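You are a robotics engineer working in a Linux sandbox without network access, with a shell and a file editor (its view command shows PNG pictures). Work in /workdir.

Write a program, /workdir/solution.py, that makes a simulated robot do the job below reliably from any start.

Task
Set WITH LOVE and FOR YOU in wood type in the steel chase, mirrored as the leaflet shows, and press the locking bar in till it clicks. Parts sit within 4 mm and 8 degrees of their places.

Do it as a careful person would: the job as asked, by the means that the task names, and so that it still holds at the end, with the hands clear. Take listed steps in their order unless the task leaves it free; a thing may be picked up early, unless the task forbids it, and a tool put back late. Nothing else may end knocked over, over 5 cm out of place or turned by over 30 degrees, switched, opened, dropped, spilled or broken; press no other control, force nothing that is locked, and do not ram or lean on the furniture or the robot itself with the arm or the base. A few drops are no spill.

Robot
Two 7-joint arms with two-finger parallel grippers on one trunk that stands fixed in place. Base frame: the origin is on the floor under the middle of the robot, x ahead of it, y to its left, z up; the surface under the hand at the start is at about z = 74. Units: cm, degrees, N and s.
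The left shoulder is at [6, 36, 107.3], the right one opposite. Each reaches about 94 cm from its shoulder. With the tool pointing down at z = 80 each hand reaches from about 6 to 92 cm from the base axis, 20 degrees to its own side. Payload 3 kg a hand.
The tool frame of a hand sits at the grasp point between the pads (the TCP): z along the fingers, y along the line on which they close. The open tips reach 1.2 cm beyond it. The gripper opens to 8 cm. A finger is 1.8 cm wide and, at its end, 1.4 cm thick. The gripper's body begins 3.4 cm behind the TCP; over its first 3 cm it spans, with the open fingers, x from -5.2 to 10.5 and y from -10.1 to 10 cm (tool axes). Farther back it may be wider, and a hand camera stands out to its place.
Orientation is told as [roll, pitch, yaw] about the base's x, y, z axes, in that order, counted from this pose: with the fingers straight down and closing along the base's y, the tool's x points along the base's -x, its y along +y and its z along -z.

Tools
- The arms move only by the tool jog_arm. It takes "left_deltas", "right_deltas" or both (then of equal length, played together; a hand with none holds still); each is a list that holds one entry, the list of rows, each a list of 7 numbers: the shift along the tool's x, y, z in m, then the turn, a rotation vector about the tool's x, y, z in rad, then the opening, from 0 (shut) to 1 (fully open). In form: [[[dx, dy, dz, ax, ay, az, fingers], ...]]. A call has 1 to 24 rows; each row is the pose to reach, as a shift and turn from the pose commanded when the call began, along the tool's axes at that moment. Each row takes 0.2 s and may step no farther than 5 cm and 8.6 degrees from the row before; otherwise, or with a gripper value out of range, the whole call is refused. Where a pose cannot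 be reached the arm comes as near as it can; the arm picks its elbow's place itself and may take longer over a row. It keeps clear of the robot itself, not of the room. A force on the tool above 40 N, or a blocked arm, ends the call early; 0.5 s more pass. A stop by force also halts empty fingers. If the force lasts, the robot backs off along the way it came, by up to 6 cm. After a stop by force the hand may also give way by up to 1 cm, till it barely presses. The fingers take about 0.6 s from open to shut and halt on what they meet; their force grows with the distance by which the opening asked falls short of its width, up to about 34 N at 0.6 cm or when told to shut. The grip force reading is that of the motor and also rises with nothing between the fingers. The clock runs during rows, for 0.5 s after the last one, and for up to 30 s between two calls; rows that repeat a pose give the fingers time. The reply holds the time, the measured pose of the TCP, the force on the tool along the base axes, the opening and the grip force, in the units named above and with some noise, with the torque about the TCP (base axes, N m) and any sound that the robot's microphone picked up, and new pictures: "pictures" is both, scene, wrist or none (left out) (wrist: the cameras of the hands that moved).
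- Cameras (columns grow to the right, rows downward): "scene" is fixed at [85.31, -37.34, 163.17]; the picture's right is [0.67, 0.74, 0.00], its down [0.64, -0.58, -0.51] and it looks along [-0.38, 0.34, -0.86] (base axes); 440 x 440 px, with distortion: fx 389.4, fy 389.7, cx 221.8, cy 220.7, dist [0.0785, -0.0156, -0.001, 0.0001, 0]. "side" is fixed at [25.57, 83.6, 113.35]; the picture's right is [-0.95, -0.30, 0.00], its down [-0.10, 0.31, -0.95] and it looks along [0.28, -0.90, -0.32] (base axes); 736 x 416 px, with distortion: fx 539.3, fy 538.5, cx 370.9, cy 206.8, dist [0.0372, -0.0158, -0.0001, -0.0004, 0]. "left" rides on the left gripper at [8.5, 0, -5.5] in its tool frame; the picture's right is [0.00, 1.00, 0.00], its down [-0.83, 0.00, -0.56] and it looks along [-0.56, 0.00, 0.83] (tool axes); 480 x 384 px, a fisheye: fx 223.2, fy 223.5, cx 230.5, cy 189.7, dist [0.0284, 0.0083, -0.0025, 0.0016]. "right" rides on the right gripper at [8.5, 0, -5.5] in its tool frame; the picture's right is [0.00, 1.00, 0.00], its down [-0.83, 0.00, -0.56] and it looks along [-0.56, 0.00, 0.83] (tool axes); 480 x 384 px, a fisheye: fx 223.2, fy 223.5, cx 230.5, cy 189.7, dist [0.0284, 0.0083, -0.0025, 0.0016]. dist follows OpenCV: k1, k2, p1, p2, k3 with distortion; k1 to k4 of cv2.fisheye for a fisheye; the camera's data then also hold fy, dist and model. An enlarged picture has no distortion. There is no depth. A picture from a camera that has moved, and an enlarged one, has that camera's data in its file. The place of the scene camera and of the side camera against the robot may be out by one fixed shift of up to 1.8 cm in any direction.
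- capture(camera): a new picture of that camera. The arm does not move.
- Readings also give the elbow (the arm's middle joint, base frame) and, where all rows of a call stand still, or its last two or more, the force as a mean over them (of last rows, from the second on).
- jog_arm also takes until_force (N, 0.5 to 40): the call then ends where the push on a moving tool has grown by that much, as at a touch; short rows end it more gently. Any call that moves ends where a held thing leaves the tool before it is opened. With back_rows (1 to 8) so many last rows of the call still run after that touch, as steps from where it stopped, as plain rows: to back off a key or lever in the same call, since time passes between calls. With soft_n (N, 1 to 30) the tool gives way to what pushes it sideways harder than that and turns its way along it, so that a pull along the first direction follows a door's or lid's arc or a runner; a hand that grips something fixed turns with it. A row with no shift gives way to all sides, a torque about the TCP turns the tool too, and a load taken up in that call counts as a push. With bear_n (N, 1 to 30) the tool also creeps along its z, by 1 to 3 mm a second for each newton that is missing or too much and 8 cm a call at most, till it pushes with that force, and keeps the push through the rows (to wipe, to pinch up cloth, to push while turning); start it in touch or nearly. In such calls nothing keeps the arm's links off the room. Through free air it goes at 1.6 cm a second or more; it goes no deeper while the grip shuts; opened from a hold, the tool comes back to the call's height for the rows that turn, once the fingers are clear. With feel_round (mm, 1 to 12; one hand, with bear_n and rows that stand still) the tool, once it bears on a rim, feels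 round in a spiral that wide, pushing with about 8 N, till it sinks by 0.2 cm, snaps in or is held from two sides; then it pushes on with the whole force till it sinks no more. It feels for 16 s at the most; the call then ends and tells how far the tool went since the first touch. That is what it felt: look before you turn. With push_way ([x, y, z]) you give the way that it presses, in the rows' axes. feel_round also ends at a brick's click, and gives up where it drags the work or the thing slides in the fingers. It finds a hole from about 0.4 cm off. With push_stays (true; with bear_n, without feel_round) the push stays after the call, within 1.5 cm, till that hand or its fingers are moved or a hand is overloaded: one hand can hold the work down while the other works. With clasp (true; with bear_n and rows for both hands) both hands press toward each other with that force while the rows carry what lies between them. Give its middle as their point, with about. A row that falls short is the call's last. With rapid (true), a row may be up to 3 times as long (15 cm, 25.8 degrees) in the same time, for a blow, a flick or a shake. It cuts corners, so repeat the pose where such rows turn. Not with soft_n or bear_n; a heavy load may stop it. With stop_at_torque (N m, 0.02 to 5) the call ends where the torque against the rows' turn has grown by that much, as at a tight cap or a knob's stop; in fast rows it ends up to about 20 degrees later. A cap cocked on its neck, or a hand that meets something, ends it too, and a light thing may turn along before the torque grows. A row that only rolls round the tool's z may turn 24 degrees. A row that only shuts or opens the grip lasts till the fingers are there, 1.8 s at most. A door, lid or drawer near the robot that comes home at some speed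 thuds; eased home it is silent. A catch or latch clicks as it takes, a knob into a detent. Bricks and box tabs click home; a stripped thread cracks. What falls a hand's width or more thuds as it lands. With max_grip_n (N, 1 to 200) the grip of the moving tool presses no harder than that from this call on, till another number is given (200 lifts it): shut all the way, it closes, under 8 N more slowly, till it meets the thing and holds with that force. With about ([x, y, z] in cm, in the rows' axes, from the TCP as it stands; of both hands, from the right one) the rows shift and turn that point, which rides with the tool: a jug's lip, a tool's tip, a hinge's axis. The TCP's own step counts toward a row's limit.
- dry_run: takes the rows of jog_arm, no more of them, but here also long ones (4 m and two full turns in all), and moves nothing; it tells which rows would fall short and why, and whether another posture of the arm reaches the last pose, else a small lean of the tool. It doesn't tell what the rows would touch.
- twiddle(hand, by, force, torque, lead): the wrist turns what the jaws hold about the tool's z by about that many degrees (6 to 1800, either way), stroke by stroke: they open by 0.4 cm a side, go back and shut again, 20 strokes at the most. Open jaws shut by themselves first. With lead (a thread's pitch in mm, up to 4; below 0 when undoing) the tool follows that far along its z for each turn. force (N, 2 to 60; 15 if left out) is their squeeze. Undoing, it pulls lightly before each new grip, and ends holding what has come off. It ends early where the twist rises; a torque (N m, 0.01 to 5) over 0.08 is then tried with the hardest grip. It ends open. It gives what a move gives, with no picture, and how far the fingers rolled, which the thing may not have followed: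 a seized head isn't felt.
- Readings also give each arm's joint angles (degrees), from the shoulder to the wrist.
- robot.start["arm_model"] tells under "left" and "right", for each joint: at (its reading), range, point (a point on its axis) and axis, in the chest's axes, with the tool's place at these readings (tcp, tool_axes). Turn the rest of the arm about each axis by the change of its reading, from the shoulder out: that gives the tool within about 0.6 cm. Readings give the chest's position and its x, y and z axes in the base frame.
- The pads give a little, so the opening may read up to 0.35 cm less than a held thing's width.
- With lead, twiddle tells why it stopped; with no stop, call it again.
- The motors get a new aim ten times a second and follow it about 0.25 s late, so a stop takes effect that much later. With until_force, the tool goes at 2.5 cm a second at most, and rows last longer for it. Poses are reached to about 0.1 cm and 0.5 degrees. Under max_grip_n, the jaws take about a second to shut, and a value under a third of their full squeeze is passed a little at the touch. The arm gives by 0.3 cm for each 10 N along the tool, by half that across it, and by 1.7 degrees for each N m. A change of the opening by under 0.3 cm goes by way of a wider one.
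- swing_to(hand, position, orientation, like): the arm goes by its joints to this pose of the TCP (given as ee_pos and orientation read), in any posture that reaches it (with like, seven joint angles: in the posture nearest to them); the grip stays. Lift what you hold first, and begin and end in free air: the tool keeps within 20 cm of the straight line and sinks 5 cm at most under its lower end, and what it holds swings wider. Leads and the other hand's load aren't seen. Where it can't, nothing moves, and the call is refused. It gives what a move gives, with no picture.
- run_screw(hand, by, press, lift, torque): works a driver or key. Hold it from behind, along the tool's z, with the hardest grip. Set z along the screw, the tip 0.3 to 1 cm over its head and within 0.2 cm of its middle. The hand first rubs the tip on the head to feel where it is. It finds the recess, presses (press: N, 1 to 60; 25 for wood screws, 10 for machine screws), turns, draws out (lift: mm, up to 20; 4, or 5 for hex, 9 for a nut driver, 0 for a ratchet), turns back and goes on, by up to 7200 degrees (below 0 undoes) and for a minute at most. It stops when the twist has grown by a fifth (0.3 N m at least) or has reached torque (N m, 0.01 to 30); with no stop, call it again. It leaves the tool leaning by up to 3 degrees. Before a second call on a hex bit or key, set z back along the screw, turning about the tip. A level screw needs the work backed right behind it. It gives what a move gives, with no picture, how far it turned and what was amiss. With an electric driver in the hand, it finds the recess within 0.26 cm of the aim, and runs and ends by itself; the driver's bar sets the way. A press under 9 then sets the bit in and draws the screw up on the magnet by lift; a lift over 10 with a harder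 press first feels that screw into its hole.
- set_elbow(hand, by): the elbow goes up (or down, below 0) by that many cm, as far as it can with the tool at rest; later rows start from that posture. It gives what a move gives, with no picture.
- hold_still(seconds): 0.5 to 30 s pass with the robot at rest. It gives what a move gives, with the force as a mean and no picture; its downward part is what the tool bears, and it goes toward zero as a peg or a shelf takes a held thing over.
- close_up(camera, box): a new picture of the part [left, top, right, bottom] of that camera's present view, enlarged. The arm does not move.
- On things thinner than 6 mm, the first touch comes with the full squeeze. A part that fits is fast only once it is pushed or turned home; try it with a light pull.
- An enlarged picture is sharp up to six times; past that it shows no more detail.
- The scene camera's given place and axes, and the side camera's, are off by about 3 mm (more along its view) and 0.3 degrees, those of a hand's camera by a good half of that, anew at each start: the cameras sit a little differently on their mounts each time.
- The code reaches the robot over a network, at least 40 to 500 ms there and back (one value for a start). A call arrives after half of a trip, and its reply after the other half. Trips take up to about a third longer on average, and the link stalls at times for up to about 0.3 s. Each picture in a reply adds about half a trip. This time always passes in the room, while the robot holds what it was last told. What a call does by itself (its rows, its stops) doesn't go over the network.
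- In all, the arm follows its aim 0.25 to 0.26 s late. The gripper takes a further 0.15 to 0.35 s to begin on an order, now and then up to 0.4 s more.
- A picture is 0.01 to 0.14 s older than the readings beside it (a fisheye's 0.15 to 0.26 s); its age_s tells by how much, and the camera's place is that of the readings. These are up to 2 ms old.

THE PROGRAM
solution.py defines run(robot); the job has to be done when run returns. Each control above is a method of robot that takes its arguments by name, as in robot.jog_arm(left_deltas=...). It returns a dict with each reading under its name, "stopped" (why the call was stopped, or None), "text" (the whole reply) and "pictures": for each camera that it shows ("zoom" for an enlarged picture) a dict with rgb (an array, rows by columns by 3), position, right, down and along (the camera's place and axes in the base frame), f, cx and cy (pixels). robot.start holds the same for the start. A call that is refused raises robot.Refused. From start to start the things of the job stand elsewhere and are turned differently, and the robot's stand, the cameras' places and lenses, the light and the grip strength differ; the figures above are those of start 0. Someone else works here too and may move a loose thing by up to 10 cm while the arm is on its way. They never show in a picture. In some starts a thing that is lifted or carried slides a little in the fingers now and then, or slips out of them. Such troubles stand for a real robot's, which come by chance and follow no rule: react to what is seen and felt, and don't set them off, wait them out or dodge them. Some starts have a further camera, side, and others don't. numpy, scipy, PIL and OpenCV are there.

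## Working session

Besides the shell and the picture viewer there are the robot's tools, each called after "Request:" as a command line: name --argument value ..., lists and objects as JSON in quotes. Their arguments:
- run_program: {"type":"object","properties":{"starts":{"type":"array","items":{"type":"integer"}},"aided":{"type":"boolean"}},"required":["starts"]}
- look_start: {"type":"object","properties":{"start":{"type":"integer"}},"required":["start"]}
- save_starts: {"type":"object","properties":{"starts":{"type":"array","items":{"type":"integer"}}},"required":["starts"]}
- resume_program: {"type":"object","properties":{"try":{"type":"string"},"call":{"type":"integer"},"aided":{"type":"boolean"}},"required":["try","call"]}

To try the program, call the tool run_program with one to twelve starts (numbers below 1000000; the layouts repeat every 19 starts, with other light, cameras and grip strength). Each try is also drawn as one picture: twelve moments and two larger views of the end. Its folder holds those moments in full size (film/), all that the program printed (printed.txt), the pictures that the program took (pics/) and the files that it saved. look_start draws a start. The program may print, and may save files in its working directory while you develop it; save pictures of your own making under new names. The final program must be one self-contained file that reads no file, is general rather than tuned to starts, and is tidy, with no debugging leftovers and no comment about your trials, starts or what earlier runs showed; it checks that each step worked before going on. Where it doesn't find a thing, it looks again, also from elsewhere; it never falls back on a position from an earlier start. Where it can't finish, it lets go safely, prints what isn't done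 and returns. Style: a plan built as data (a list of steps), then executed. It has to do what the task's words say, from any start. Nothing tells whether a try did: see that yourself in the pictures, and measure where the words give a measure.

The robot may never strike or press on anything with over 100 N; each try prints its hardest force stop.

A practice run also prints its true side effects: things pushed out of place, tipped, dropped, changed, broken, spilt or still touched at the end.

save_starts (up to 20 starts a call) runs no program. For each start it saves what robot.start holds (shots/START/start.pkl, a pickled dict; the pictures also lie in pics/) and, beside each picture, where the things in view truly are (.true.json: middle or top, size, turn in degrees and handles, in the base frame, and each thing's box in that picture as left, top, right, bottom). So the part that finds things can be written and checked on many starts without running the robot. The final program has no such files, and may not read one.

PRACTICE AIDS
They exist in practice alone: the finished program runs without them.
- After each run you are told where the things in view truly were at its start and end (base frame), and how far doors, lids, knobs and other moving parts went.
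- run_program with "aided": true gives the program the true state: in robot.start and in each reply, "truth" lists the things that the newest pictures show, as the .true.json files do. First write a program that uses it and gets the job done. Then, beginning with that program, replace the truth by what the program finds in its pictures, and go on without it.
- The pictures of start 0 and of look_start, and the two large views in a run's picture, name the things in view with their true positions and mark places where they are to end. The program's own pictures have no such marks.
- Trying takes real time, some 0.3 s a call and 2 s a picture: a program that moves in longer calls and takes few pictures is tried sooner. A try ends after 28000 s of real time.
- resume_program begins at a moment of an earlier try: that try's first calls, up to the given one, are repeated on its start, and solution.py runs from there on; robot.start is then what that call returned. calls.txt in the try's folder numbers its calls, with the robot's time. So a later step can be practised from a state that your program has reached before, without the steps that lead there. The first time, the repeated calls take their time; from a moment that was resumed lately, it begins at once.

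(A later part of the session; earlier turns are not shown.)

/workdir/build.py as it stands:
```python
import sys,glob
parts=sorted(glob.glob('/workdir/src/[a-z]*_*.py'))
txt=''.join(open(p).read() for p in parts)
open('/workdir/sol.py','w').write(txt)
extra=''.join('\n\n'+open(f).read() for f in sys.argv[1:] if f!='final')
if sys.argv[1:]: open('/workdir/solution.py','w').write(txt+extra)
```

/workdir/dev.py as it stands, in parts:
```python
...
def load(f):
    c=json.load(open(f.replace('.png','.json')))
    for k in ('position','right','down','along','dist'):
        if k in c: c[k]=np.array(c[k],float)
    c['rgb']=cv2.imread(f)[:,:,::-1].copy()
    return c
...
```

Request:
resume_program --try "036_start428" --call 188

```text
start 428: the program ran to its end; ended at 708 s after 269 calls; force stops 0; side effects: none; picture: runs/040_start428/film.png
truly, at the start (base frame, cm): spacing bar middle [44.5, -2.2, 75.5], turned 93.0 degrees; letter w block middle [33.3, 15.6, 75.2], turned -57.0 degrees; letter i block middle [59.2, -33.6, 75.2], turned -99.0 degrees; letter t block middle [67.3, -26.7, 75.2], turned 7.0 degrees; letter h block middle [57.2, 35.9, 75.2], turned 2.0 degrees; space block middle [32.5, 8.7, 75.0], turned 172.0 degrees; letter l block middle [47.8, -23.5, 76.1], turned 161.0 degrees; letter o block middle [55.3, 13.8, 76.1], turned -18.0 degrees; letter v block middle [36.6, -34.7, 75.2], turned -5.0 degrees; letter e block middle [40.0, 26.1, 76.1], turned -24.0 degrees; heart block middle [33.4, -22.2, 75.2], turned 149.0 degrees; letter f block middle [66.7, -4.5, 75.3], turned 89.0 degrees; letter o block middle [32.6, 28.3, 75.1], turned -165.0 degrees; letter r block middle [65.0, 30.0, 75.0], turned -175.0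 degrees; space block middle [61.6, 2.0, 75.9], turned 157.0 degrees; letter y block middle [35.5, 36.4, 75.2], turned 14.0 degrees
truly, at the end (base frame, cm): spacing bar middle [52.3, 0.5, 75.8], turned 90.0 degrees; letter w block middle [33.3, 15.6, 75.2], turned -57.0 degrees; letter i block middle [59.2, -33.6, 75.2], turned -99.0 degrees; letter t block middle [67.3, -26.7, 75.2], turned 7.0 degrees; letter h block middle [57.2, 35.9, 75.2], turned 2.0 degrees; space block middle [32.5, 8.7, 75.0], turned 172.0 degrees; letter l block middle [47.8, -23.5, 76.1], turned 161.0 degrees; letter o block middle [55.3, 13.8, 76.1], turned -18.0 degrees; letter v block middle [36.6, -34.7, 75.2], turned -5.0 degrees; letter e block middle [40.0, 26.1, 76.1], turned -24.0 degrees; heart block middle [33.4, -22.2, 75.2], turned 149.0 degrees; letter f block middle [66.7, -4.5, 75.3], turned 89.0 degrees; letter o block middle [32.6, 28.3, 75.1], turned -165.0 degrees; letter r block middle [65.0, 30.0, 75.0], turned -175.0 degrees; space block middle [61.6, 2.0, 75.9], turned 157.0 degrees; letter y block middle [35.5, 36.4, 75.2], turned 14.0 degrees
Trouble: the spacing bar slipped out of the fingers.
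Trouble: dev stop.
Not in place: W, I, T, H, space, L, O, V, E, heart, F, O, R, space, Y, O, U, heart, locking bar.
```

```bash
cd /workdir; grep -n -i "draw\|stage\|pick\|confirm\|touch\|trouble\|spacing" runs/040_start428/log.txt | cut -c1-170 | head -30; python3 - <<'EOF'
import pickle
st,rec=pickle.load(open('runs/040_start428/rec.pkl','rb'))
for i,(n,k,r) in enumerate(rec):
    if k.get('bear_n')==6:
        for n,k,r in rec[i-1:i+2]:
            h='left' if 'left_deltas' in k else 'right'; print(n,r[h+'_ee_pos'],r[h+'_orientation'],r[h+'_wrist_force'],r.get('heard'),r['stopped'])
EOF
echo STOP_STEP=99 > w/opt.py; python3 build.py dbg.py w/opt.py; python3 mock.py 012_start6 2>&1 | tail -n 1; python3 build.py final; awk 'length>100' solution.py; cp -r src w/bak/src_041; cp solution.py w/bak/final_041.py
```

```text
18:[ 152  518.2]      spacing bar@[42.94 -2.32 75.5 ] tilt0 yaw92.4
40:[ 152  518.2] ==== STEP 0 spacing bar [-0.94  0.  ]
41:[ 155  528.9] > pick right spacing bar@[42.94 -2.32 75.5 ] tilt0 yaw92.4 take [42.98 -3.32 76.4 ] yaw-267.6 lean-0.0 roll-0.0 open3.2 leave [52.37 -0.49 76.7 ] yaw90.0
42:[ 156  532.9]  > confirm right spacing bar@[42.94 -2.32 75.5 ] tilt0 yaw92.4
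43:[ 159  532.9]  = False spacing bar@[42.96 -2.49 75.7 ] tilt90 yaw92.5 in chase [-10.35  -2.99  -0.4 ] mf 0.00
44:[ 159  532.9] > stage spacing bar@[42.96 -2.49 75.7 ] tilt90 yaw92.5
45:[ 159  532.9]  > draw_out spacing bar@[42.96 -2.49 75.7 ] tilt90 yaw92.5
46:[ 161  538.4]   > confirm right spacing bar@[42.96 -2.49 75.7 ] tilt90 yaw92.5
47:[ 164  538.4]   = True spacing bar@[43.04 -2.48 75.7 ] tilt90 yaw92.5 in chase [-10.27  -2.99  -0.4 ] mf 0.00
52:[ 191  582.3]      spacing bar@[43.61 -2.47 75.5 ] tilt0 yaw91.8
53:[ 194  589.5] > pick right spacing bar@[43.61 -2.47 75.5 ] tilt0 yaw91.8 take [43.64 -3.47 76.4 ] yaw-268.2 lean0.0 roll0.0 open3.2 leave [52.37 -0.49 76.7 ] yaw90.0 l
54:[ 195  593.7]  > confirm right spacing bar@[43.61 -2.47 75.5 ] tilt0 yaw91.8
55:[ 198  593.7]  = True spacing bar@[43.6  -2.44 75.5 ] tilt0 yaw92.0 in chase [-9.71 -2.95 -0.6 ] mf 0.00
57:[ 210  613.3] !! the spacing bar slipped out of the fingers
64:[ 267  700.3]      spacing bar@[52.31  0.45 75.8 ] tilt0 yaw89.7
jog_arm [43.97, -2.52, 77.72] [0.1, 0.0, 2.7] [0.5, -0.2, -0.5] None stopped in row 9 (right hand): the force on the tool changed by as much as was asked; the commanded pose now lies on the row's line, as far along as the tool got
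jog_arm [45.91, -2.47, 76.93] [0.1, 0.0, 2.2] [0.9, 0.4, -0.2] None None
jog_arm [45.89, -2.4, 80.94] [0.1, -0.1, 2.2] [0.2, -0.4, 1.0] None None
012_start6 [] sim 814 cpu 3 over type, detours [0, 6]
```

Request:
run_program --starts '[429,431,432,433,434,438,439,440,445,447,449,456]'

```text
start 429: the program ran to its end; ended at 1251 s after 965 calls; force stops 0; side effects: none; picture: runs/041_start429/film.png
truly, at the start (base frame, cm): spacing bar middle [47.9, -4.5, 75.5], turned -89.0 degrees; letter w block middle [37.4, 7.1, 75.2], turned -31.0 degrees; letter i block middle [48.5, -34.0, 76.1], turned 83.0 degrees; letter t block middle [60.3, -38.8, 75.3], turned -176.0 degrees; letter h block middle [49.5, 22.5, 76.1], turned -126.0 degrees; space block middle [40.7, -21.7, 75.9], turned -74.0 degrees; letter l block middle [53.8, -31.4, 76.1], turned -22.0 degrees; letter o block middle [66.1, 20.7, 76.1], turned -127.0 degrees; letter v block middle [70.0, -20.1, 75.2], turned 15.0 degrees; letter e block middle [37.9, -1.7, 75.2], turned 22.0 degrees; heart block middle [67.1, 6.8, 76.1], turned -162.0 degrees; letter f block middle [67.7, -29.0, 76.1], turned 147.0 degrees; letter o block middle [41.3, 30.6, 75.2], turned -105.0 degrees; letter r block middle [51.8, 31.1, 75.2], turned -159.0 degrees; space block middle [37.8, -26.6, 75.0], turned -143.0 degrees; letter y block middle [72.3, 23.8, 75.2], turned -121.0 degrees
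truly, at the end (base frame, cm): spacing bar middle [57.3, -4.5, 75.8], turned -90.0 degrees; letter w block middle [59.4, -12.2, 76.4], turned -90.0 degrees; letter i block middle [59.4, -9.9, 76.4], turned 90.0 degrees; letter t block middle [59.4, -8.3, 76.4], turned -90.0 degrees; letter h block middle [59.4, -6.2, 76.4], turned -90.0 degrees; space block middle [55.2, -4.7, 76.2], turned 90.0 degrees; letter l block middle [59.4, -2.7, 76.4], turned -90.0 degrees; letter o block middle [55.2, -8.6, 76.4], turned 90.0 degrees; letter v block middle [59.4, 1.6, 76.4], turned -90.0 degrees; letter e block middle [59.4, 3.8, 76.4], turned -90.0 degrees; heart block middle [55.2, -12.7, 76.4], turned -90.0 degrees; letter f block middle [55.2, -10.7, 76.4], turned -90.0 degrees; letter o block middle [55.1, -0.7, 76.4], turned -90.0 degrees; letter r block middle [55.2, -6.5, 76.4], turned -90.0 degrees; space block middle [59.4, -4.3, 76.2], turned -90.0 degrees; letter y block middle [55.2, -2.9, 76.4], turned -90.0 degrees
Both lines are set and locked.

start 431: the program ran to its end; ended at 1072 s after 885 calls; force stops 0; side effects: none; picture: runs/041_start431/film.png
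truly, at the start (base frame, cm): spacing bar middle [47.9, -4.5, 75.5], turned -89.0 degrees; letter w block middle [45.4, 21.7, 76.1], turned -136.0 degrees; letter i block middle [61.8, -28.5, 76.1], turned 14.0 degrees; letter t block middle [58.3, -33.2, 76.1], turned 106.0 degrees; letter h block middle [38.0, 27.5, 75.2], turned -147.0 degrees; space block middle [41.6, -40.0, 75.0], turned -36.0 degrees; letter l block middle [70.0, -34.0, 75.2], turned 14.0 degrees; letter o block middle [70.5, 0.5, 75.2], turned 41.0 degrees; letter v block middle [53.3, -21.0, 76.1], turned -24.0 degrees; letter e block middle [50.1, 30.1, 75.2], turned 55.0 degrees; heart block middle [48.6, -17.5, 76.1], turned 77.0 degrees; letter f block middle [45.3, -22.3, 76.1], turned -123.0 degrees; letter o block middle [61.4, 12.3, 76.1], turned -84.0 degrees; letter r block middle [70.9, 22.5, 75.2], turned 122.0 degrees; space block middle [36.1, -33.6, 75.0], turned -76.0 degrees; letter y block middle [37.8, 14.3, 75.2], turned -172.0 degrees
truly, at the end (base frame, cm): spacing bar middle [57.2, -4.5, 75.8], turned -90.0 degrees; letter w block middle [59.3, -12.2, 76.4], turned -90.0 degrees; letter i block middle [59.3, -9.9, 76.4], turned 90.0 degrees; letter t block middle [59.3, -8.3, 76.4], turned -90.0 degrees; letter h block middle [59.3, -6.2, 76.4], turned -90.0 degrees; space block middle [55.1, -4.8, 76.2], turned 90.0 degrees; letter l block middle [59.3, -2.7, 76.4], turned -90.0 degrees; letter o block middle [55.1, -0.9, 76.4], turned 90.0 degrees; letter v block middle [59.3, 1.6, 76.4], turned -90.0 degrees; letter e block middle [59.3, 3.7, 76.4], turned -90.0 degrees; heart block middle [55.1, 3.6, 76.4], turned -90.0 degrees; letter f block middle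 [55.1, -10.7, 76.4], turned -90.0 degrees; letter o block middle [55.1, -8.7, 76.4], turned -90.0 degrees; letter r block middle [55.1, -6.5, 76.4], turned -90.0 degrees; space block middle [59.3, -4.4, 76.2], turned 90.0 degrees; letter y block middle [55.1, -3.0, 76.4], turned -90.0 degrees
Both lines are set and locked.

start 432: the program ran to its end; ended at 1799 s after 1168 calls; force stops 0; side effects: none; picture: runs/041_start432/film.png
truly, at the start (base frame, cm): spacing bar middle [42.9, 0.5, 75.5], turned -89.0 degrees; letter w block middle [33.2, 19.4, 75.2], turned -5.0 degrees; letter i block middle [61.9, 5.7, 76.1], turned 109.0 degrees; letter t block middle [56.4, -37.1, 75.2], turned 158.0 degrees; letter h block middle [47.4, 34.3, 75.1], turned -119.0 degrees; space block middle [38.4, -34.0, 75.0], turned -25.0 degrees; letter l block middle [44.0, -28.7, 76.1], turned 39.0 degrees; letter o block middle [66.3, 26.7, 75.2], turned 153.0 degrees; letter v block middle [69.3, -25.4, 75.2], turned 175.0 degrees; letter e block middle [66.4, -9.4, 75.3], turned -106.0 degrees; heart block middle [32.8, -9.1, 75.2], turned 20.0 degrees; letter f block middle [31.6, 7.7, 75.2], turned 12.0 degrees; letter o block middle [31.5, 0.5, 75.2], turned 108.0 degrees; letter r block middle [36.1, 27.4, 76.1], turned -120.0 degrees; space block middle [39.3, -12.8, 75.9], turned -96.0 degrees; letter y block middle [55.3, 15.2, 76.1], turned -2.0 degrees
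truly, at the end (base frame, cm): spacing bar middle [52.3, 0.5, 75.8], turned -90.0 degrees; letter w block middle [54.3, -7.2, 76.4], turned -90.0 degrees; letter i block middle [54.4, -4.9, 76.4], turned 90.0 degrees; letter t block middle [54.4, -3.3, 76.4], turned -90.0 degrees; letter h block middle [54.4, -1.2, 76.4], turned -90.0 degrees; space block middle [54.4, 0.6, 76.2], turned -90.0 degrees; letter l block middle [54.4, 2.3, 76.4], turned -90.0 degrees; letter o block middle [50.2, -3.5, 76.4], turned 90.0 degrees; letter v block middle [54.4, 6.5, 76.4], turned -90.0 degrees; letter e block middle [54.4, 8.7, 76.4], turned -90.0 degrees; heart block middle [50.2, 8.8, 76.4], turned -90.0 degrees; letter f block middle [50.1, -5.6, 76.4], turned -90.0 degrees; letter o block middle [50.2, 4.3, 76.4], turned 90.0 degrees; letter r block middle [50.2, -1.4, 76.4], turned -90.0 degrees; space block middle [50.2, 0.4, 76.2], turned -90.0 degrees; letter y block middle [50.2, 2.1, 76.4], turned -90.0 degrees
Trouble: the I slipped out of the fingers.
Trouble: the space slipped out of the fingers.
Both lines are set and locked.

start 433: the program ran to its end; ended at 1356 s after 1068 calls; force stops 0; side effects: none; picture: runs/041_start433/film.png
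truly, at the start (base frame, cm): spacing bar middle [41.9, -11.2, 75.5], turned -89.0 degrees; letter w block middle [60.1, 22.1, 76.1], turned -45.0 degrees; letter i block middle [64.9, -16.5, 74.6], turned -49.0 degrees; letter t block middle [55.5, -38.3, 75.0], turned 104.0 degrees; letter h block middle [43.4, 23.3, 76.1], turned -24.0 degrees; space block middle [39.2, -26.5, 75.9], turned 125.0 degrees; letter l block middle [45.4, -40.9, 75.2], turned 9.0 degrees; letter o block middle [65.4, 12.3, 75.2], turned -118.0 degrees; letter v block middle [31.6, -18.8, 75.2], turned -65.0 degrees; letter e block middle [44.9, 12.6, 76.1], turned 8.0 degrees; heart block middle [36.3, -39.8, 75.2], turned -140.0 degrees; letter f block middle [74.5, -30.6, 75.2], turned 78.0 degrees; letter o block middle [39.7, 31.6, 75.2], turned -90.0 degrees; letter r block middle [54.3, 11.5, 76.1], turned 68.0 degrees; space block middle [39.2, -32.7, 75.9], turned 59.0 degrees; letter y block middle [44.3, 31.3, 75.2], turned -171.0 degrees
truly, at the end (base frame, cm): spacing bar middle [52.2, -4.6, 75.8], turned -90.0 degrees; letter w block middle [54.3, -12.2, 76.4], turned -90.0 degrees; letter i block middle [54.3, -9.9, 76.4], turned -90.0 degrees; letter t block middle [54.3, -8.3, 76.4], turned -90.0 degrees; letter h block middle [54.3, -6.2, 76.4], turned -90.0 degrees; space block middle [54.3, -4.4, 76.2], turned -90.0 degrees; letter l block middle [54.3, -2.7, 76.4], turned -90.0 degrees; letter o block middle [50.1, -0.8, 76.4], turned 90.0 degrees; letter v block middle [54.3, 1.6, 76.4], turned -90.0 degrees; letter e block middle [54.3, 3.8, 76.4], turned -90.0 degrees; heart block middle [50.1, 3.7, 76.4], turned -90.0 degrees; letter f block middle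 [50.0, -10.7, 76.4], turned -90.0 degrees; letter o block middle [50.0, -8.6, 76.4], turned 90.0 degrees; letter r block middle [50.0, -6.5, 76.4], turned -90.0 degrees; space block middle [50.0, -4.7, 76.2], turned 90.0 degrees; letter y block middle [50.0, -3.0, 76.4], turned -90.0 degrees
Trouble: the T has slid in the fingers.
Both lines are set and locked.

start 434: the program ran to its end; ended at 1443 s after 952 calls; force stops 0; side effects: none; picture: runs/041_start434/film.png
truly, at the start (base frame, cm): spacing bar middle [40.2, -2.3, 75.5], turned 89.0 degrees; letter w block middle [52.7, -14.5, 76.1], turned 176.0 degrees; letter i block middle [34.8, -19.5, 76.1], turned -96.0 degrees; letter t block middle [34.6, -34.1, 75.2], turned -100.0 degrees; letter h block middle [60.7, 12.4, 75.2], turned -51.0 degrees; space block middle [55.1, -24.5, 75.9], turned 161.0 degrees; letter l block middle [48.7, -28.0, 76.1], turned -132.0 degrees; letter o block middle [57.4, -0.4, 76.1], turned -152.0 degrees; letter v block middle [54.6, -36.0, 75.2], turned -123.0 degrees; letter e block middle [31.5, 26.9, 76.1], turned -68.0 degrees; heart block middle [28.4, -11.1, 75.2], turned -44.0 degrees; letter f block middle [27.4, -16.3, 75.2], turned -152.0 degrees; letter o block middle [40.6, 36.9, 75.2], turned -148.0 degrees; letter r block middle [57.0, 28.3, 76.1], turned -113.0 degrees; space block middle [61.5, -21.7, 75.0], turned 3.0 degrees; letter y block middle [62.7, 26.5, 75.2], turned 48.0 degrees
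truly, at the end (base frame, cm): spacing bar middle [47.3, 0.3, 75.8], turned 90.0 degrees; letter w block middle [49.3, -7.3, 76.4], turned -90.0 degrees; letter i block middle [49.3, -5.0, 76.4], turned -90.0 degrees; letter t block middle [49.3, -3.4, 76.4], turned -90.0 degrees; letter h block middle [49.3, -1.3, 76.4], turned -90.0 degrees; space block middle [49.3, 0.5, 76.2], turned -90.0 degrees; letter l block middle [49.3, 2.2, 76.4], turned -90.0 degrees; letter o block middle [49.3, 4.2, 76.4], turned -90.0 degrees; letter v block middle [49.4, 6.5, 76.4], turned -90.0 degrees; letter e block middle [49.4, 8.7, 76.4], turned -90.0 degrees; heart block middle [45.2, 8.7, 76.4], turned -90.0 degrees; letter f block middle [45.0, -5.8, 76.4], turned -90.0 degrees; letter o block middle [45.1, 4.2, 76.4], turned -91.0 degrees; letter r block middle [45.0, -1.5, 76.4], turned -90.0 degrees; space block middle [45.1, 0.3, 76.2], turned 90.0 degrees; letter y block middle [45.1, 2.1, 76.4], turned -91.0 degrees
Trouble: the W slipped out of the fingers.
Both lines are set and locked.

start 438: the program ran to its end; ended at 1431 s after 1172 calls; force stops 0; side effects: none; picture: runs/041_start438/film.png
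truly, at the start (base frame, cm): spacing bar middle [27.2, -8.0, 74.6], turned -99.0 degrees; letter w block middle [36.1, 11.8, 76.1], turned 74.0 degrees; letter i block middle [56.7, -33.6, 76.1], turned 173.0 degrees; letter t block middle [51.6, -40.4, 76.1], turned 169.0 degrees; letter h block middle [59.7, -1.6, 75.2], turned -10.0 degrees; space block middle [37.0, -0.8, 75.9], turned 102.0 degrees; letter l block middle [42.0, -45.5, 75.2], turned -70.0 degrees; letter o block middle [53.8, 18.0, 76.1], turned 163.0 degrees; letter v block middle [28.0, -21.8, 75.2], turned -165.0 degrees; letter e block middle [39.5, -12.4, 76.1], turned 147.0 degrees; heart block middle [39.9, -39.4, 76.1], turned 89.0 degrees; letter f block middle [54.4, -29.5, 76.1], turned 72.0 degrees; letter o block middle [61.6, 16.9, 75.2], turned 65.0 degrees; letter r block middle [48.3, 9.4, 76.1], turned 127.0 degrees; space block middle [61.9, -34.7, 75.0], turned -64.0 degrees; letter y block middle [54.3, 8.7, 76.1], turned 83.0 degrees
truly, at the end (base frame, cm): spacing bar middle [47.3, -9.5, 75.8], turned -90.0 degrees; letter w block middle [49.3, -17.2, 76.4], turned -90.0 degrees; letter i block middle [49.3, -15.0, 76.4], turned -90.0 degrees; letter t block middle [49.3, -13.3, 76.4], turned -90.0 degrees; letter h block middle [49.3, -11.2, 76.4], turned -90.0 degrees; space block middle [49.4, -9.4, 76.2], turned 90.0 degrees; letter l block middle [49.4, -7.7, 76.4], turned -90.0 degrees; letter o block middle [49.4, -5.7, 76.4], turned 90.0 degrees; letter v block middle [49.4, -3.4, 76.4], turned -90.0 degrees; letter e block middle [49.4, -1.3, 76.4], turned -90.0 degrees; heart block middle [45.0, -17.8, 76.4], turned -90.0 degrees; letter f block middle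 [45.1, -15.8, 76.4], turned -90.0 degrees; letter o block middle [45.1, -5.8, 76.4], turned 89.0 degrees; letter r block middle [45.1, -11.5, 76.4], turned -91.0 degrees; space block middle [45.2, -9.8, 76.2], turned 89.0 degrees; letter y block middle [45.1, -8.0, 76.4], turned -91.0 degrees
Trouble: the locking bar is not where it was.
Both lines are set and locked.

start 439: the program ran to its end; ended at 1856 s after 1178 calls; force stops 0; side effects: none; picture: runs/041_start439/film.png
truly, at the start (base frame, cm): spacing bar middle [42.9, -4.5, 75.5], turned -89.0 degrees; letter w block middle [58.6, 23.7, 76.1], turned 118.0 degrees; letter i block middle [32.7, -3.0, 75.2], turned -9.0 degrees; letter t block middle [62.4, -32.8, 76.1], turned 137.0 degrees; letter h block middle [46.2, 27.6, 75.7], turned 43.0 degrees; space block middle [35.7, 10.2, 75.9], turned -6.0 degrees; letter l block middle [38.2, -3.8, 76.1], turned 135.0 degrees; letter o block middle [40.3, 28.9, 75.1], turned -22.0 degrees; letter v block middle [31.6, -23.6, 75.2], turned -22.0 degrees; letter e block middle [32.5, -10.4, 75.3], turned 101.0 degrees; heart block middle [36.6, -20.1, 76.1], turned -45.0 degrees; letter f block middle [33.8, -38.1, 75.2], turned 67.0 degrees; letter o block middle [43.1, -19.3, 76.1], turned -5.0 degrees; letter r block middle [56.5, 33.3, 75.2], turned 119.0 degrees; space block middle [56.0, -35.1, 75.9], turned -115.0 degrees; letter y block middle [49.0, 15.6, 76.1], turned 96.0 degrees
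truly, at the end (base frame, cm): spacing bar middle [52.3, -4.6, 75.8], turned -90.0 degrees; letter w block middle [54.4, -12.2, 76.4], turned -90.0 degrees; letter i block middle [54.4, -9.9, 76.4], turned 90.0 degrees; letter t block middle [54.4, -8.3, 76.4], turned -90.0 degrees; letter h block middle [54.4, -6.2, 76.4], turned -90.0 degrees; space block middle [50.2, -4.8, 76.2], turned 90.0 degrees; letter l block middle [54.4, -2.7, 76.4], turned -90.0 degrees; letter o block middle [50.2, -8.7, 76.4], turned 90.0 degrees; letter v block middle [54.4, 1.6, 76.4], turned -90.0 degrees; letter e block middle [54.4, 3.8, 76.4], turned -90.0 degrees; heart block middle [50.2, -12.7, 76.4], turned -90.0 degrees; letter f block middle [50.2, -10.7, 76.4], turned -90.0 degrees; letter o block middle [54.4, -0.6, 76.4], turned -90.0 degrees; letter r block middle [50.1, -6.5, 76.4], turned -90.0 degrees; space block middle [54.4, -4.4, 76.2], turned -90.0 degrees; letter y block middle [50.1, -3.0, 76.4], turned -90.0 degrees
Trouble: the fingers met something on the way to the I.
Both lines are set and locked.

start 440: the program ran to its end; ended at 1254 s after 924 calls; force stops 0; side effects: none; picture: runs/041_start440/film.png
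truly, at the start (base frame, cm): spacing bar middle [37.9, 0.5, 75.5], turned -89.0 degrees; letter w block middle [30.5, -3.9, 76.1], turned -64.0 degrees; letter i block middle [32.8, -22.4, 76.1], turned -38.0 degrees; letter t block middle [62.7, -29.3, 75.2], turned 139.0 degrees; letter h block middle [41.8, 20.3, 76.1], turned -12.0 degrees; space block middle [59.8, 0.8, 75.0], turned -166.0 degrees; letter l block middle [52.2, -35.9, 75.2], turned 117.0 degrees; letter o block middle [27.9, 13.6, 75.2], turned 6.0 degrees; letter v block middle [31.0, -18.0, 76.1], turned -161.0 degrees; letter e block middle [57.8, 8.7, 76.1], turned 88.0 degrees; heart block middle [26.8, -23.2, 75.2], turned -77.0 degrees; letter f block middle [54.6, -22.2, 76.1], turned -50.0 degrees; letter o block middle [47.6, 22.6, 76.1], turned 22.0 degrees; letter r block middle [34.8, 26.9, 76.1], turned 49.0 degrees; space block middle [39.9, -16.4, 75.9], turned -165.0 degrees; letter y block middle [62.3, 28.1, 75.2], turned 145.0 degrees
truly, at the end (base frame, cm): spacing bar middle [47.4, 0.5, 75.8], turned -90.0 degrees; letter w block middle [49.4, -7.2, 76.4], turned -90.0 degrees; letter i block middle [49.5, -5.0, 76.4], turned -90.0 degrees; letter t block middle [49.5, -3.3, 76.4], turned -90.0 degrees; letter h block middle [49.5, -1.2, 76.4], turned -90.0 degrees; space block middle [45.2, 0.2, 76.2], turned 90.0 degrees; letter l block middle [49.5, 2.2, 76.4], turned -90.0 degrees; letter o block middle [45.2, -3.7, 76.4], turned 90.0 degrees; letter v block middle [49.5, 6.6, 76.4], turned -90.0 degrees; letter e block middle [49.5, 8.7, 76.4], turned -90.0 degrees; heart block middle [45.3, 8.6, 76.4], turned -90.0 degrees; letter f block middle [45.2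, -5.8, 76.4], turned -90.0 degrees; letter o block middle [49.5, 4.3, 76.4], turned -90.0 degrees; letter r block middle [45.3, -1.6, 76.4], turned -90.0 degrees; space block middle [49.5, 0.6, 76.2], turned -90.0 degrees; letter y block middle [45.2, 1.9, 76.4], turned -90.0 degrees
Both lines are set and locked.

start 445: the program ran to its end; ended at 1799 s after 1410 calls; force stops 0; side effects: none; picture: runs/041_start445/film.png
truly, at the start (base frame, cm): spacing bar middle [31.4, 2.1, 74.6], turned -88.0 degrees; letter w block middle [60.1, 19.2, 76.1], turned 112.0 degrees; letter i block middle [32.6, -23.8, 75.2], turned -173.0 degrees; letter t block middle [58.5, -42.3, 75.0], turned -17.0 degrees; letter h block middle [65.5, 11.4, 75.1], turned -143.0 degrees; space block middle [65.8, -22.1, 75.0], turned 142.0 degrees; letter l block middle [43.4, -35.8, 76.1], turned -22.0 degrees; letter o block middle [43.4, 7.2, 76.1], turned -14.0 degrees; letter v block middle [45.7, -23.6, 76.1], turned 18.0 degrees; letter e block middle [65.3, -0.1, 75.2], turned -83.0 degrees; heart block middle [31.4, -15.6, 75.2], turned -35.0 degrees; letter f block middle [47.2, -36.5, 76.1], turned 173.0 degrees; letter o block middle [54.1, 24.3, 75.1], turned -66.0 degrees; letter r block middle [33.1, 20.1, 75.0], turned 92.0 degrees; space block middle [66.9, -34.5, 75.0], turned 129.0 degrees; letter y block middle [45.6, 14.4, 76.1], turned 90.0 degrees
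truly, at the end (base frame, cm): spacing bar middle [52.4, -9.6, 75.8], turned -90.0 degrees; letter w block middle [54.4, -17.2, 76.4], turned -90.0 degrees; letter i block middle [54.4, -15.0, 76.4], turned -90.0 degrees; letter t block middle [54.4, -13.3, 76.4], turned -90.0 degrees; letter h block middle [54.4, -11.2, 76.4], turned -90.0 degrees; space block middle [50.2, -9.8, 76.2], turned 90.0 degrees; letter l block middle [54.4, -7.7, 76.4], turned -90.0 degrees; letter o block middle [54.4, -5.7, 76.4], turned -90.0 degrees; letter v block middle [54.5, -3.5, 76.4], turned -90.0 degrees; letter e block middle [54.5, -1.4, 76.4], turned -90.0 degrees; heart block middle [50.3, -1.3, 76.4], turned -90.0 degrees; letter f block middle [50.3, -15.8, 76.4], turned -90.0 degrees; letter o block middle [50.1, -5.8, 76.4], turned -91.0 degrees; letter r block middle [50.1, -11.6, 76.4], turned -90.0 degrees; space block middle [54.4, -9.4, 76.2], turned 90.0 degrees; letter y block middle [50.2, -7.9, 76.4], turned -91.0 degrees
Trouble: the F is not where it was.
Both lines are set and locked.

start 447: the program ran to its end; ended at 1444 s after 1113 calls; force stops 0; side effects: none; picture: runs/041_start447/film.png
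truly, at the start (base frame, cm): spacing bar middle [44.5, -2.2, 75.5], turned 93.0 degrees; letter w block middle [33.3, 15.6, 75.2], turned -57.0 degrees; letter i block middle [59.2, -33.6, 75.2], turned -99.0 degrees; letter t block middle [67.3, -26.7, 75.2], turned 7.0 degrees; letter h block middle [57.2, 35.9, 75.2], turned 2.0 degrees; space block middle [32.5, 8.7, 75.0], turned 172.0 degrees; letter l block middle [47.8, -23.5, 76.1], turned 161.0 degrees; letter o block middle [55.3, 13.8, 76.1], turned -18.0 degrees; letter v block middle [36.6, -34.7, 75.2], turned -5.0 degrees; letter e block middle [40.0, 26.1, 76.1], turned -24.0 degrees; heart block middle [33.4, -22.2, 75.2], turned 149.0 degrees; letter f block middle [66.7, -4.5, 75.3], turned 89.0 degrees; letter o block middle [32.6, 28.3, 75.1], turned -165.0 degrees; letter r block middle [65.0, 30.0, 75.0], turned -175.0 degrees; space block middle [61.6, 2.0, 75.9], turned 157.0 degrees; letter y block middle [35.5, 36.4, 75.2], turned 14.0 degrees
truly, at the end (base frame, cm): spacing bar middle [52.3, 0.5, 75.8], turned 90.0 degrees; letter w block middle [54.4, -7.2, 76.4], turned -90.0 degrees; letter i block middle [54.4, -4.9, 76.4], turned -90.0 degrees; letter t block middle [54.4, -3.3, 76.4], turned -90.0 degrees; letter h block middle [54.4, -1.2, 76.4], turned -90.0 degrees; space block middle [50.2, 0.2, 76.2], turned -90.0 degrees; letter l block middle [54.4, 2.3, 76.4], turned -90.0 degrees; letter o block middle [54.4, 4.3, 76.4], turned -90.0 degrees; letter v block middle [54.4, 6.5, 76.4], turned -90.0 degrees; letter e block middle [54.4, 8.7, 76.4], turned -90.0 degrees; heart block middle [50.1, -7.8, 76.4], turned -90.0 degrees; letter f block middle [50.2, -5.8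, 76.4], turned -90.0 degrees; letter o block middle [50.2, 4.1, 76.4], turned 90.0 degrees; letter r block middle [50.1, -1.6, 76.4], turned -90.0 degrees; space block middle [54.4, 0.6, 76.2], turned 90.0 degrees; letter y block middle [50.2, 1.9, 76.4], turned -90.0 degrees
Both lines are set and locked.

start 449: the program ran to its end; ended at 2031 s after 1543 calls; force stops 0; side effects: none; picture: runs/041_start449/film.png
truly, at the start (base frame, cm): spacing bar middle [47.7, 7.5, 75.5], turned 101.0 degrees; letter w block middle [58.7, 37.2, 75.2], turned -151.0 degrees; letter i block middle [37.3, 2.3, 75.2], turned -56.0 degrees; letter t block middle [50.3, -15.6, 76.1], turned 133.0 degrees; letter h block middle [71.4, 26.2, 75.1], turned 6.0 degrees; space block middle [35.9, -2.0, 75.0], turned 0.0 degrees; letter l block middle [67.6, -17.3, 76.1], turned 135.0 degrees; letter o block middle [70.4, 8.3, 75.2], turned 179.0 degrees; letter v block middle [64.1, -24.4, 76.1], turned 50.0 degrees; letter e block middle [70.7, 4.4, 75.2], turned 80.0 degrees; heart block middle [62.8, -36.8, 75.2], turned 31.0 degrees; letter f block middle [70.6, -5.4, 74.9], turned 46.0 degrees; letter o block middle [37.8, 13.8, 75.2], turned -179.0 degrees; letter r block middle [36.8, 21.7, 75.2], turned 162.0 degrees; space block middle [70.4, -11.7, 75.0], turned 51.0 degrees; letter y block middle [40.9, 26.4, 76.1], turned 35.0 degrees
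truly, at the end (base frame, cm): spacing bar middle [57.3, 0.5, 75.8], turned 90.0 degrees; letter w block middle [59.4, -7.1, 76.4], turned -90.0 degrees; letter i block middle [59.4, -4.9, 76.4], turned -90.0 degrees; letter t block middle [59.4, -3.2, 76.4], turned -90.0 degrees; letter h block middle [59.4, -1.1, 76.4], turned -90.0 degrees; space block middle [59.4, 0.7, 76.2], turned -90.0 degrees; letter l block middle [59.4, 2.3, 76.4], turned -90.0 degrees; letter o block middle [55.1, 4.1, 76.4], turned 90.0 degrees; letter v block middle [59.4, 6.6, 76.4], turned -90.0 degrees; letter e block middle [59.4, 8.8, 76.4], turned -90.0 degrees; heart block middle [55.3, 8.7, 76.4], turned -90.0 degrees; letter f block middle [55.2, -5.7, 76.4], turned -90.0 degrees; letter o block middle [55.3, -3.7, 76.4], turned 90.0 degrees; letter r block middle [55.2, -1.5, 76.4], turned -90.0 degrees; space block middle [55.2, 0.2, 76.2], turned 90.0 degrees; letter y block middle [55.3, 2.0, 76.4], turned -90.0 degrees
Trouble: the fingers met something on the way to the I.
Trouble: the F is not where it was.
The catch does not hold the locking bar; it is pressed in again.
Both lines are set and locked.

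start 456: the program ran to its end; ended at 1541 s after 1204 calls; force stops 0; side effects: none; picture: runs/041_start456/film.png
truly, at the start (base frame, cm): spacing bar middle [52.9, 0.5, 75.5], turned -89.0 degrees; letter w block middle [58.0, 15.4, 76.1], turned -18.0 degrees; letter i block middle [75.6, 1.2, 74.6], turned 73.0 degrees; letter t block middle [63.9, -36.2, 75.2], turned 170.0 degrees; letter h block middle [43.9, 12.5, 75.6], turned 82.0 degrees; space block middle [64.5, -32.9, 74.7], turned -150.0 degrees; letter l block middle [45.6, -15.3, 76.1], turned 113.0 degrees; letter o block middle [51.9, 36.3, 75.2], turned -180.0 degrees; letter v block middle [53.3, -32.3, 75.2], turned 10.0 degrees; letter e block middle [41.8, -2.9, 75.2], turned -118.0 degrees; heart block middle [69.9, -21.0, 76.1], turned -51.0 degrees; letter f block middle [41.5, -10.6, 75.2], turned 56.0 degrees; letter o block middle [61.5, 26.7, 76.1], turned 82.0 degrees; letter r block middle [43.2, 24.6, 75.2], turned -40.0 degrees; space block middle [75.7, -1.7, 75.0], turned 177.0 degrees; letter y block middle [41.7, 7.1, 75.2], turned -62.0 degrees
truly, at the end (base frame, cm): spacing bar middle [62.3, 0.6, 75.8], turned -90.0 degrees; letter w block middle [64.4, -7.1, 76.4], turned -90.0 degrees; letter i block middle [64.4, -4.9, 76.4], turned -90.0 degrees; letter t block middle [64.4, -3.2, 76.4], turned -90.0 degrees; letter h block middle [64.4, -1.1, 76.4], turned -90.0 degrees; space block middle [60.2, 0.4, 76.2], turned 90.0 degrees; letter l block middle [64.4, 2.5, 76.4], turned -90.0 degrees; letter o block middle [60.1, -3.6, 76.4], turned -90.0 degrees; letter v block middle [64.4, 6.8, 76.4], turned -90.0 degrees; letter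 e block middle [64.4, 8.9, 76.4], turned -90.0 degrees; heart block middle [60.2, -7.7, 76.4], turned -90.0 degrees; letter f block middle [60.1, -5.7, 76.4], turned -90.0 degrees; letter o block middle [64.4, 4.6, 76.4], turned -90.0 degrees; letter r block middle [60.2, -1.4, 76.4], turned -90.0 degrees; space block middle [64.4, 0.8, 76.2], turned 90.0 degrees; letter y block middle [60.1, 2.1, 76.4], turned -90.0 degrees
Both lines are set and locked.
```

```bash
cd /workdir; cmp solution.py runs/041_start456/solution.py && cmp solution.py w/bak/final_041.py && echo same; wc -l solution.py; grep -n "open(\|pickle\|imwrite\|truth\|STOP_STEP" solution.py; python3 t75.py $(cd runs; ls -d 041_*); R=($(cd runs; ls -d 041_*)); (OMP_NUM_THREADS=1 timeout 500 python3 t84.py ${R[@]:0:6} > w/s1.txt 2>&1 & OMP_NUM_THREADS=1 timeout 500 python3 t84.py ${R[@]:6} > w/s2.txt 2>&1; wait); cat w/s1.txt w/s2.txt | grep -v '  first'
```

```text
same
2346 solution.py
041_start429 right chase [58.36 -4.45 76.1 ] moved [ 0.1 -0.   0. ] err 0.015 0.001 worst misfit 0.08 heart
   refit W:0.20 I:0.20 T:0.20 H:0.17 sp:0.18 L:0.23 O:0.22 V:0.22 E:0.14 he:0.13 F:0.19 O:0.12 R:0.14 sp:0.10 Y:0.09 O:0.17 U:0.13 he:0.08
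041_start431 left chase [58.3  -4.47 76.1 ] moved [-0.29 -0.16  0.  ] err 0.016 0.005 worst misfit 0.06 U
   refit W:0.29 I:0.32 T:0.32 H:0.20 sp:0.06 L:0.24 O:0.15 V:0.21 E:0.29 he:0.27 F:0.29 O:0.32 R:0.17 sp:0.17 Y:0.25 O:0.10 U:0.15 he:0.31
041_start432 left chase [53.34  0.57 76.1 ] moved [-0.07 -0.    0.  ] err 0.012 0.008 worst misfit 0.08 heart
   refit W:0.09 I:0.10 T:0.11 H:0.14 sp:0.08 L:0.19 O:0.22 V:0.24 E:0.12 he:0.10 F:0.11 O:0.05 R:0.03 sp:0.06 Y:0.02 O:0.07 U:0.08 he:0.05
041_start433 right chase [53.26 -4.44 76.1 ] moved [0.02 0.02 0.  ] err 0.015 0.006 worst misfit 0.09 heart
   refit W:0.19 I:0.18 T:0.18 H:0.17 sp:0.19 L:0.19 O:0.21 V:0.20 E:0.19 he:0.12 F:0.18 O:0.17 R:0.16 sp:0.17 Y:0.17 O:0.12 U:0.12 he:0.17
041_start434 left chase [48.27  0.5  76.1 ] moved [ 0.   -0.14  0.  ] err 0.012 0.004 worst misfit 0.07 heart
   refit W:0.03 I:0.03 T:0.04 H:0.10 sp:0.13 L:0.12 O:0.14 V:0.16 E:0.07 he:0.10 F:0.07 O:0.13 R:0.13 sp:0.11 Y:0.10 O:0.05 U:0.11 he:0.05
041_start438 right chase [48.33 -9.47 76.1 ] moved [ 0.05 -0.03 -0.  ] err 0.014 0.002 worst misfit 0.1 heart
   refit W:0.20 I:0.22 T:0.23 H:0.24 sp:0.25 L:0.26 O:0.31 V:0.32 E:0.32 he:0.26 F:0.23 O:0.28 R:0.21 sp:0.16 Y:0.24 O:0.35 U:0.25 he:0.30
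041_start439 right chase [53.33 -4.47 76.1 ] moved [0.13 0.07 0.  ] err 0.018 0.003 worst misfit 0.06 heart
   refit W:0.13 I:0.13 T:0.14 H:0.15 sp:0.14 L:0.18 O:0.17 V:0.18 E:0.11 he:0.07 F:0.07 O:0.08 R:0.18 sp:0.09 Y:0.18 O:0.18 U:0.24 he:0.07
041_start440 left chase [48.32  0.48 76.1 ] moved [0.08 0.03 0.  ] err 0.014 0.004 worst misfit 0.08 heart
   refit W:0.05 I:0.08 T:0.08 H:0.14 sp:0.07 L:0.17 O:0.17 V:0.16 E:0.08 he:0.09 F:0.09 O:0.10 R:0.13 sp:0.15 Y:0.19 O:0.20 U:0.24 he:0.07
041_start445 right chase [53.35 -9.59 76.1 ] moved [ 0.01 -0.05  0.  ] err 0.016 0.002 worst misfit 0.09 heart
   refit W:0.11 I:0.11 T:0.11 H:0.12 sp:0.08 L:0.15 O:0.17 V:0.17 E:0.15 he:0.12 F:0.04 O:0.06 R:0.15 sp:0.11 Y:0.01 O:0.09 U:0.09 he:0.05
041_start447 right chase [53.29  0.47 76.1 ] moved [0.34 0.28 0.  ] err 0.012 0.002 worst misfit 0.08 O
   refit W:0.11 I:0.13 T:0.17 H:0.22 sp:0.36 L:0.24 O:0.28 V:0.26 E:0.19 he:0.18 F:0.13 O:0.16 R:0.24 sp:0.26 Y:0.23 O:0.22 U:0.26 he:0.11
041_start449 left chase [58.35  0.54 76.1 ] moved [0.01 0.04 0.  ] err 0.018 0.003 worst misfit 0.08 heart
   refit W:0.16 I:0.18 T:0.19 H:0.21 sp:0.15 L:0.19 O:0.22 V:0.21 E:0.07 he:0.11 F:0.15 O:0.14 R:0.16 sp:0.13 Y:0.17 O:0.23 U:0.26 he:0.08
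041_start456 left chase [63.34  0.59 76.1 ] moved [-0.04  0.01  0.  ] err 0.013 0.005 worst misfit 0.09 heart
   refit W:0.10 I:0.13 T:0.12 H:0.19 sp:0.14 L:0.11 O:0.04 V:0.06 E:0.06 he:0.05 F:0.11 O:0.11 R:0.08 sp:0.08 Y:0.12 O:0.05 U:0.09 he:0.04
```

View /workdir/w/a.png

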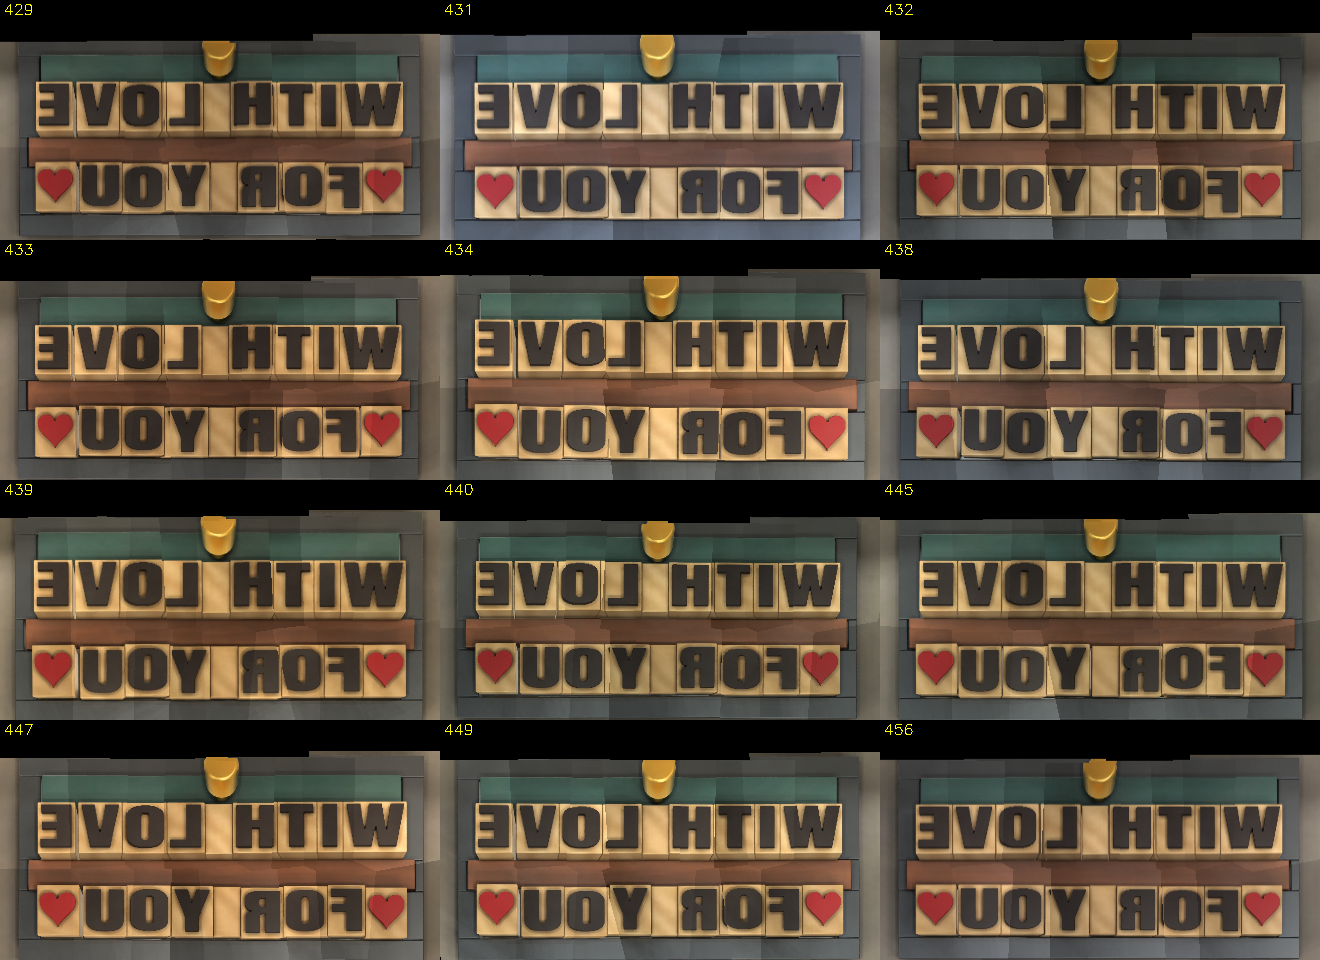

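```bash
cd /workdir; diff w/bak/final_035.py solution.py | grep '^>' | cut -c3-; cat runs/041_*/printed.txt | sort | uniq -c
```

```text
        if name == 'block':  # the wood with the letters on it
            return hulls(morph(self.map('wood') > 0.5, cv2.MORPH_OPEN, 3))
def hulls(mask):
    """A mask with each connected part filled out to its convex hull."""
    filled = np.zeros(mask.shape, np.float32)
    for loop in cv2.findContours(np.uint8(mask), cv2.RETR_EXTERNAL, cv2.CHAIN_APPROX_SIMPLE)[0]:
        cv2.fillConvexPoly(filled, cv2.convexHull(loop), 1)
    return filled


            labels, wood = self.labels(view) * view.usable, view.map('wood')
            relief = np.maximum(view.map('red' if self.sort == HEART else 'ink'),
                                (view.map('block') - wood) / 2)  # ink that gleams isn't dark
            total += (2 * wood[labels == 1] - 1).sum() + (relief[labels == 2] - 0.5).sum()
def box_gain(views, material, pose, half):
    """The area of a material that a box covers in these cutouts, less that of the ground."""
        solid = view.map(material)
        ground = 1 - np.maximum(solid, view.map('face'))
        gain += (solid - ground)[(view.cover([Slab(pose, half)], 0) > 0) & view.usable].sum()
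def guess_box(views, material, seed, tilted):
    """The box of about a block's size that best fits a material round a seed on the floor."""
        box = fit_box(views, material, pose, half, (0.9, 0.7),
        boxes.append(fit_box(views, material, *box, (0.5, 0.3, 0.2), None, 0.2))
    return max(boxes, key=lambda box: box_gain(views, material, *box))
def weigh_guesses(views, box):
    """Guesses at a box, each with its gain. The best serves as a better box in its turn."""
    gains, best = {}, None
    for _ in range(3):
        gains |= {guess: guess.gain(views) for guess in read_box(views, *box)}
        was, best = best, max(gains, key=gains.get, default=None)
        if not best or was and same_way_up(was, best):
            break
        box = best.pose, best.half
    return gains


    gains = {}
    for tilted, material in itertools.product((False, True), ('block', 'wood')):
        gains |= weigh_guesses(views, guess_box(views, material, seed, tilted))
        best = max(gains, key=gains.get, default=None)
        if best and best.misfit(views) < 0.09:
    if not best or best.misfit(views) > 0.2:
    rivals = [guess for guess, gain in gains.items() if gain > gains[best] - 0.25]
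    return replace(best, rivals=tuple(rival for rival in rivals if not same_way_up(rival, best)))
        glare = part.rgb[..., 1] > 245
        if np.mean(glare > part.cover([thing, *others], 9)) < 0.02:  # it isn't the ground's
            part.maps['wood'] = np.maximum(part.map('wood'), glare)
    def measure_on_edge(self, bar, views):
        """Tells whether close views show the spacing bar standing on its narrow side."""
        bar.pose = self.lowest_pose(bar, 90)
        return self.measure(bar, views)

def is_on_edge(thing):
    return thing.sort == SPACING_BAR and not thing.upright


def crosswise(thing):
    """The heading across a bar, or from the foot of a block to its head."""
    return heading(thing.pose.R[:, 2 if is_on_edge(thing) else 1])


    yaws = crosswise(thing) + np.arange(0, 360, 180 if thing.sort in BARS else 20)
    lengths = (2,) if is_on_edge(thing) else (2, 2.5, 3.5, 1.5, 1, 0.6)
    for far, yaw in itertools.product(lengths, yaws):
        carries = (setting_carries(rest, hands, drawn, bar_step) if thing.sort in BARS
                   else staging_carries(rest, hands, drawn, False))
        if is_on_edge(thing) or any(carries):
    aheads = (FINGER_WIDTH / 2,) if is_on_edge(thing) else (0, 0.4, 0.8)
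    for ahead, yaw in itertools.product(aheads, range(0, 360, 90)):
            if thing.sort == SPACING_BAR and self.bench.measure_on_edge(thing, views):
                return False
            hand.awkward.append(hand.aim)  # if it is there after all, another view may show it
        def is_found():
            return any(doubt(thing) < np.inf for thing in self.loose())
        def blocks_like_it():
            blocks = [thing for thing in self.loose() if {sort, thing.sort} <= SORTS.keys()]
            return sorted(blocks, key=lambda block: abs(block.half[0] - body_half(sort)[0]))

        bench = self.bench
        if not is_found():
            self.survey(outward=7 * (-1) ** len(self.setbacks))
        for block in blocks_like_it():
            if not is_found() and not block.is_studied and block in bench.things:
                self.study(block)
        if is_found():
            return min(self.loose(), key=doubt)
        for block in blocks_like_it():
            if not block.upright:
                return block
        bench.lumps += blocks_like_it()  # the next survey makes them all out anew
        bench.things = [thing for thing in bench.things if thing not in bench.lumps]
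        raise Trouble(f'no {sort} was found')
            if thing.sort in SORTS:
                self.study(thing)
        """Bears on a thing with shut fingers and draws it to where it can be taken.

        A spacing bar that stands on edge is borne on at its brink, so that it tips over flat."""
        if stand_over(turn('z', crosswise(thing)) @ (0.1, 0, 0)):
        if is_on_edge(thing):
            self.bench.things.remove(thing)  # the next survey finds it
        else:
            thing.pose = thing.pose.shifted(way)
            self.confirm(hand, thing)
     12 Both lines are set and locked.
      1 The catch does not hold the locking bar; it is pressed in again.
      2 Trouble: the F is not where it was.
      1 Trouble: the I slipped out of the fingers.
      1 Trouble: the T has slid in the fingers.
      1 Trouble: the W slipped out of the fingers.
      2 Trouble: the fingers met something on the way to the I.
      1 Trouble: the locking bar is not where it was.
      1 Trouble: the space slipped out of the fingers.
```

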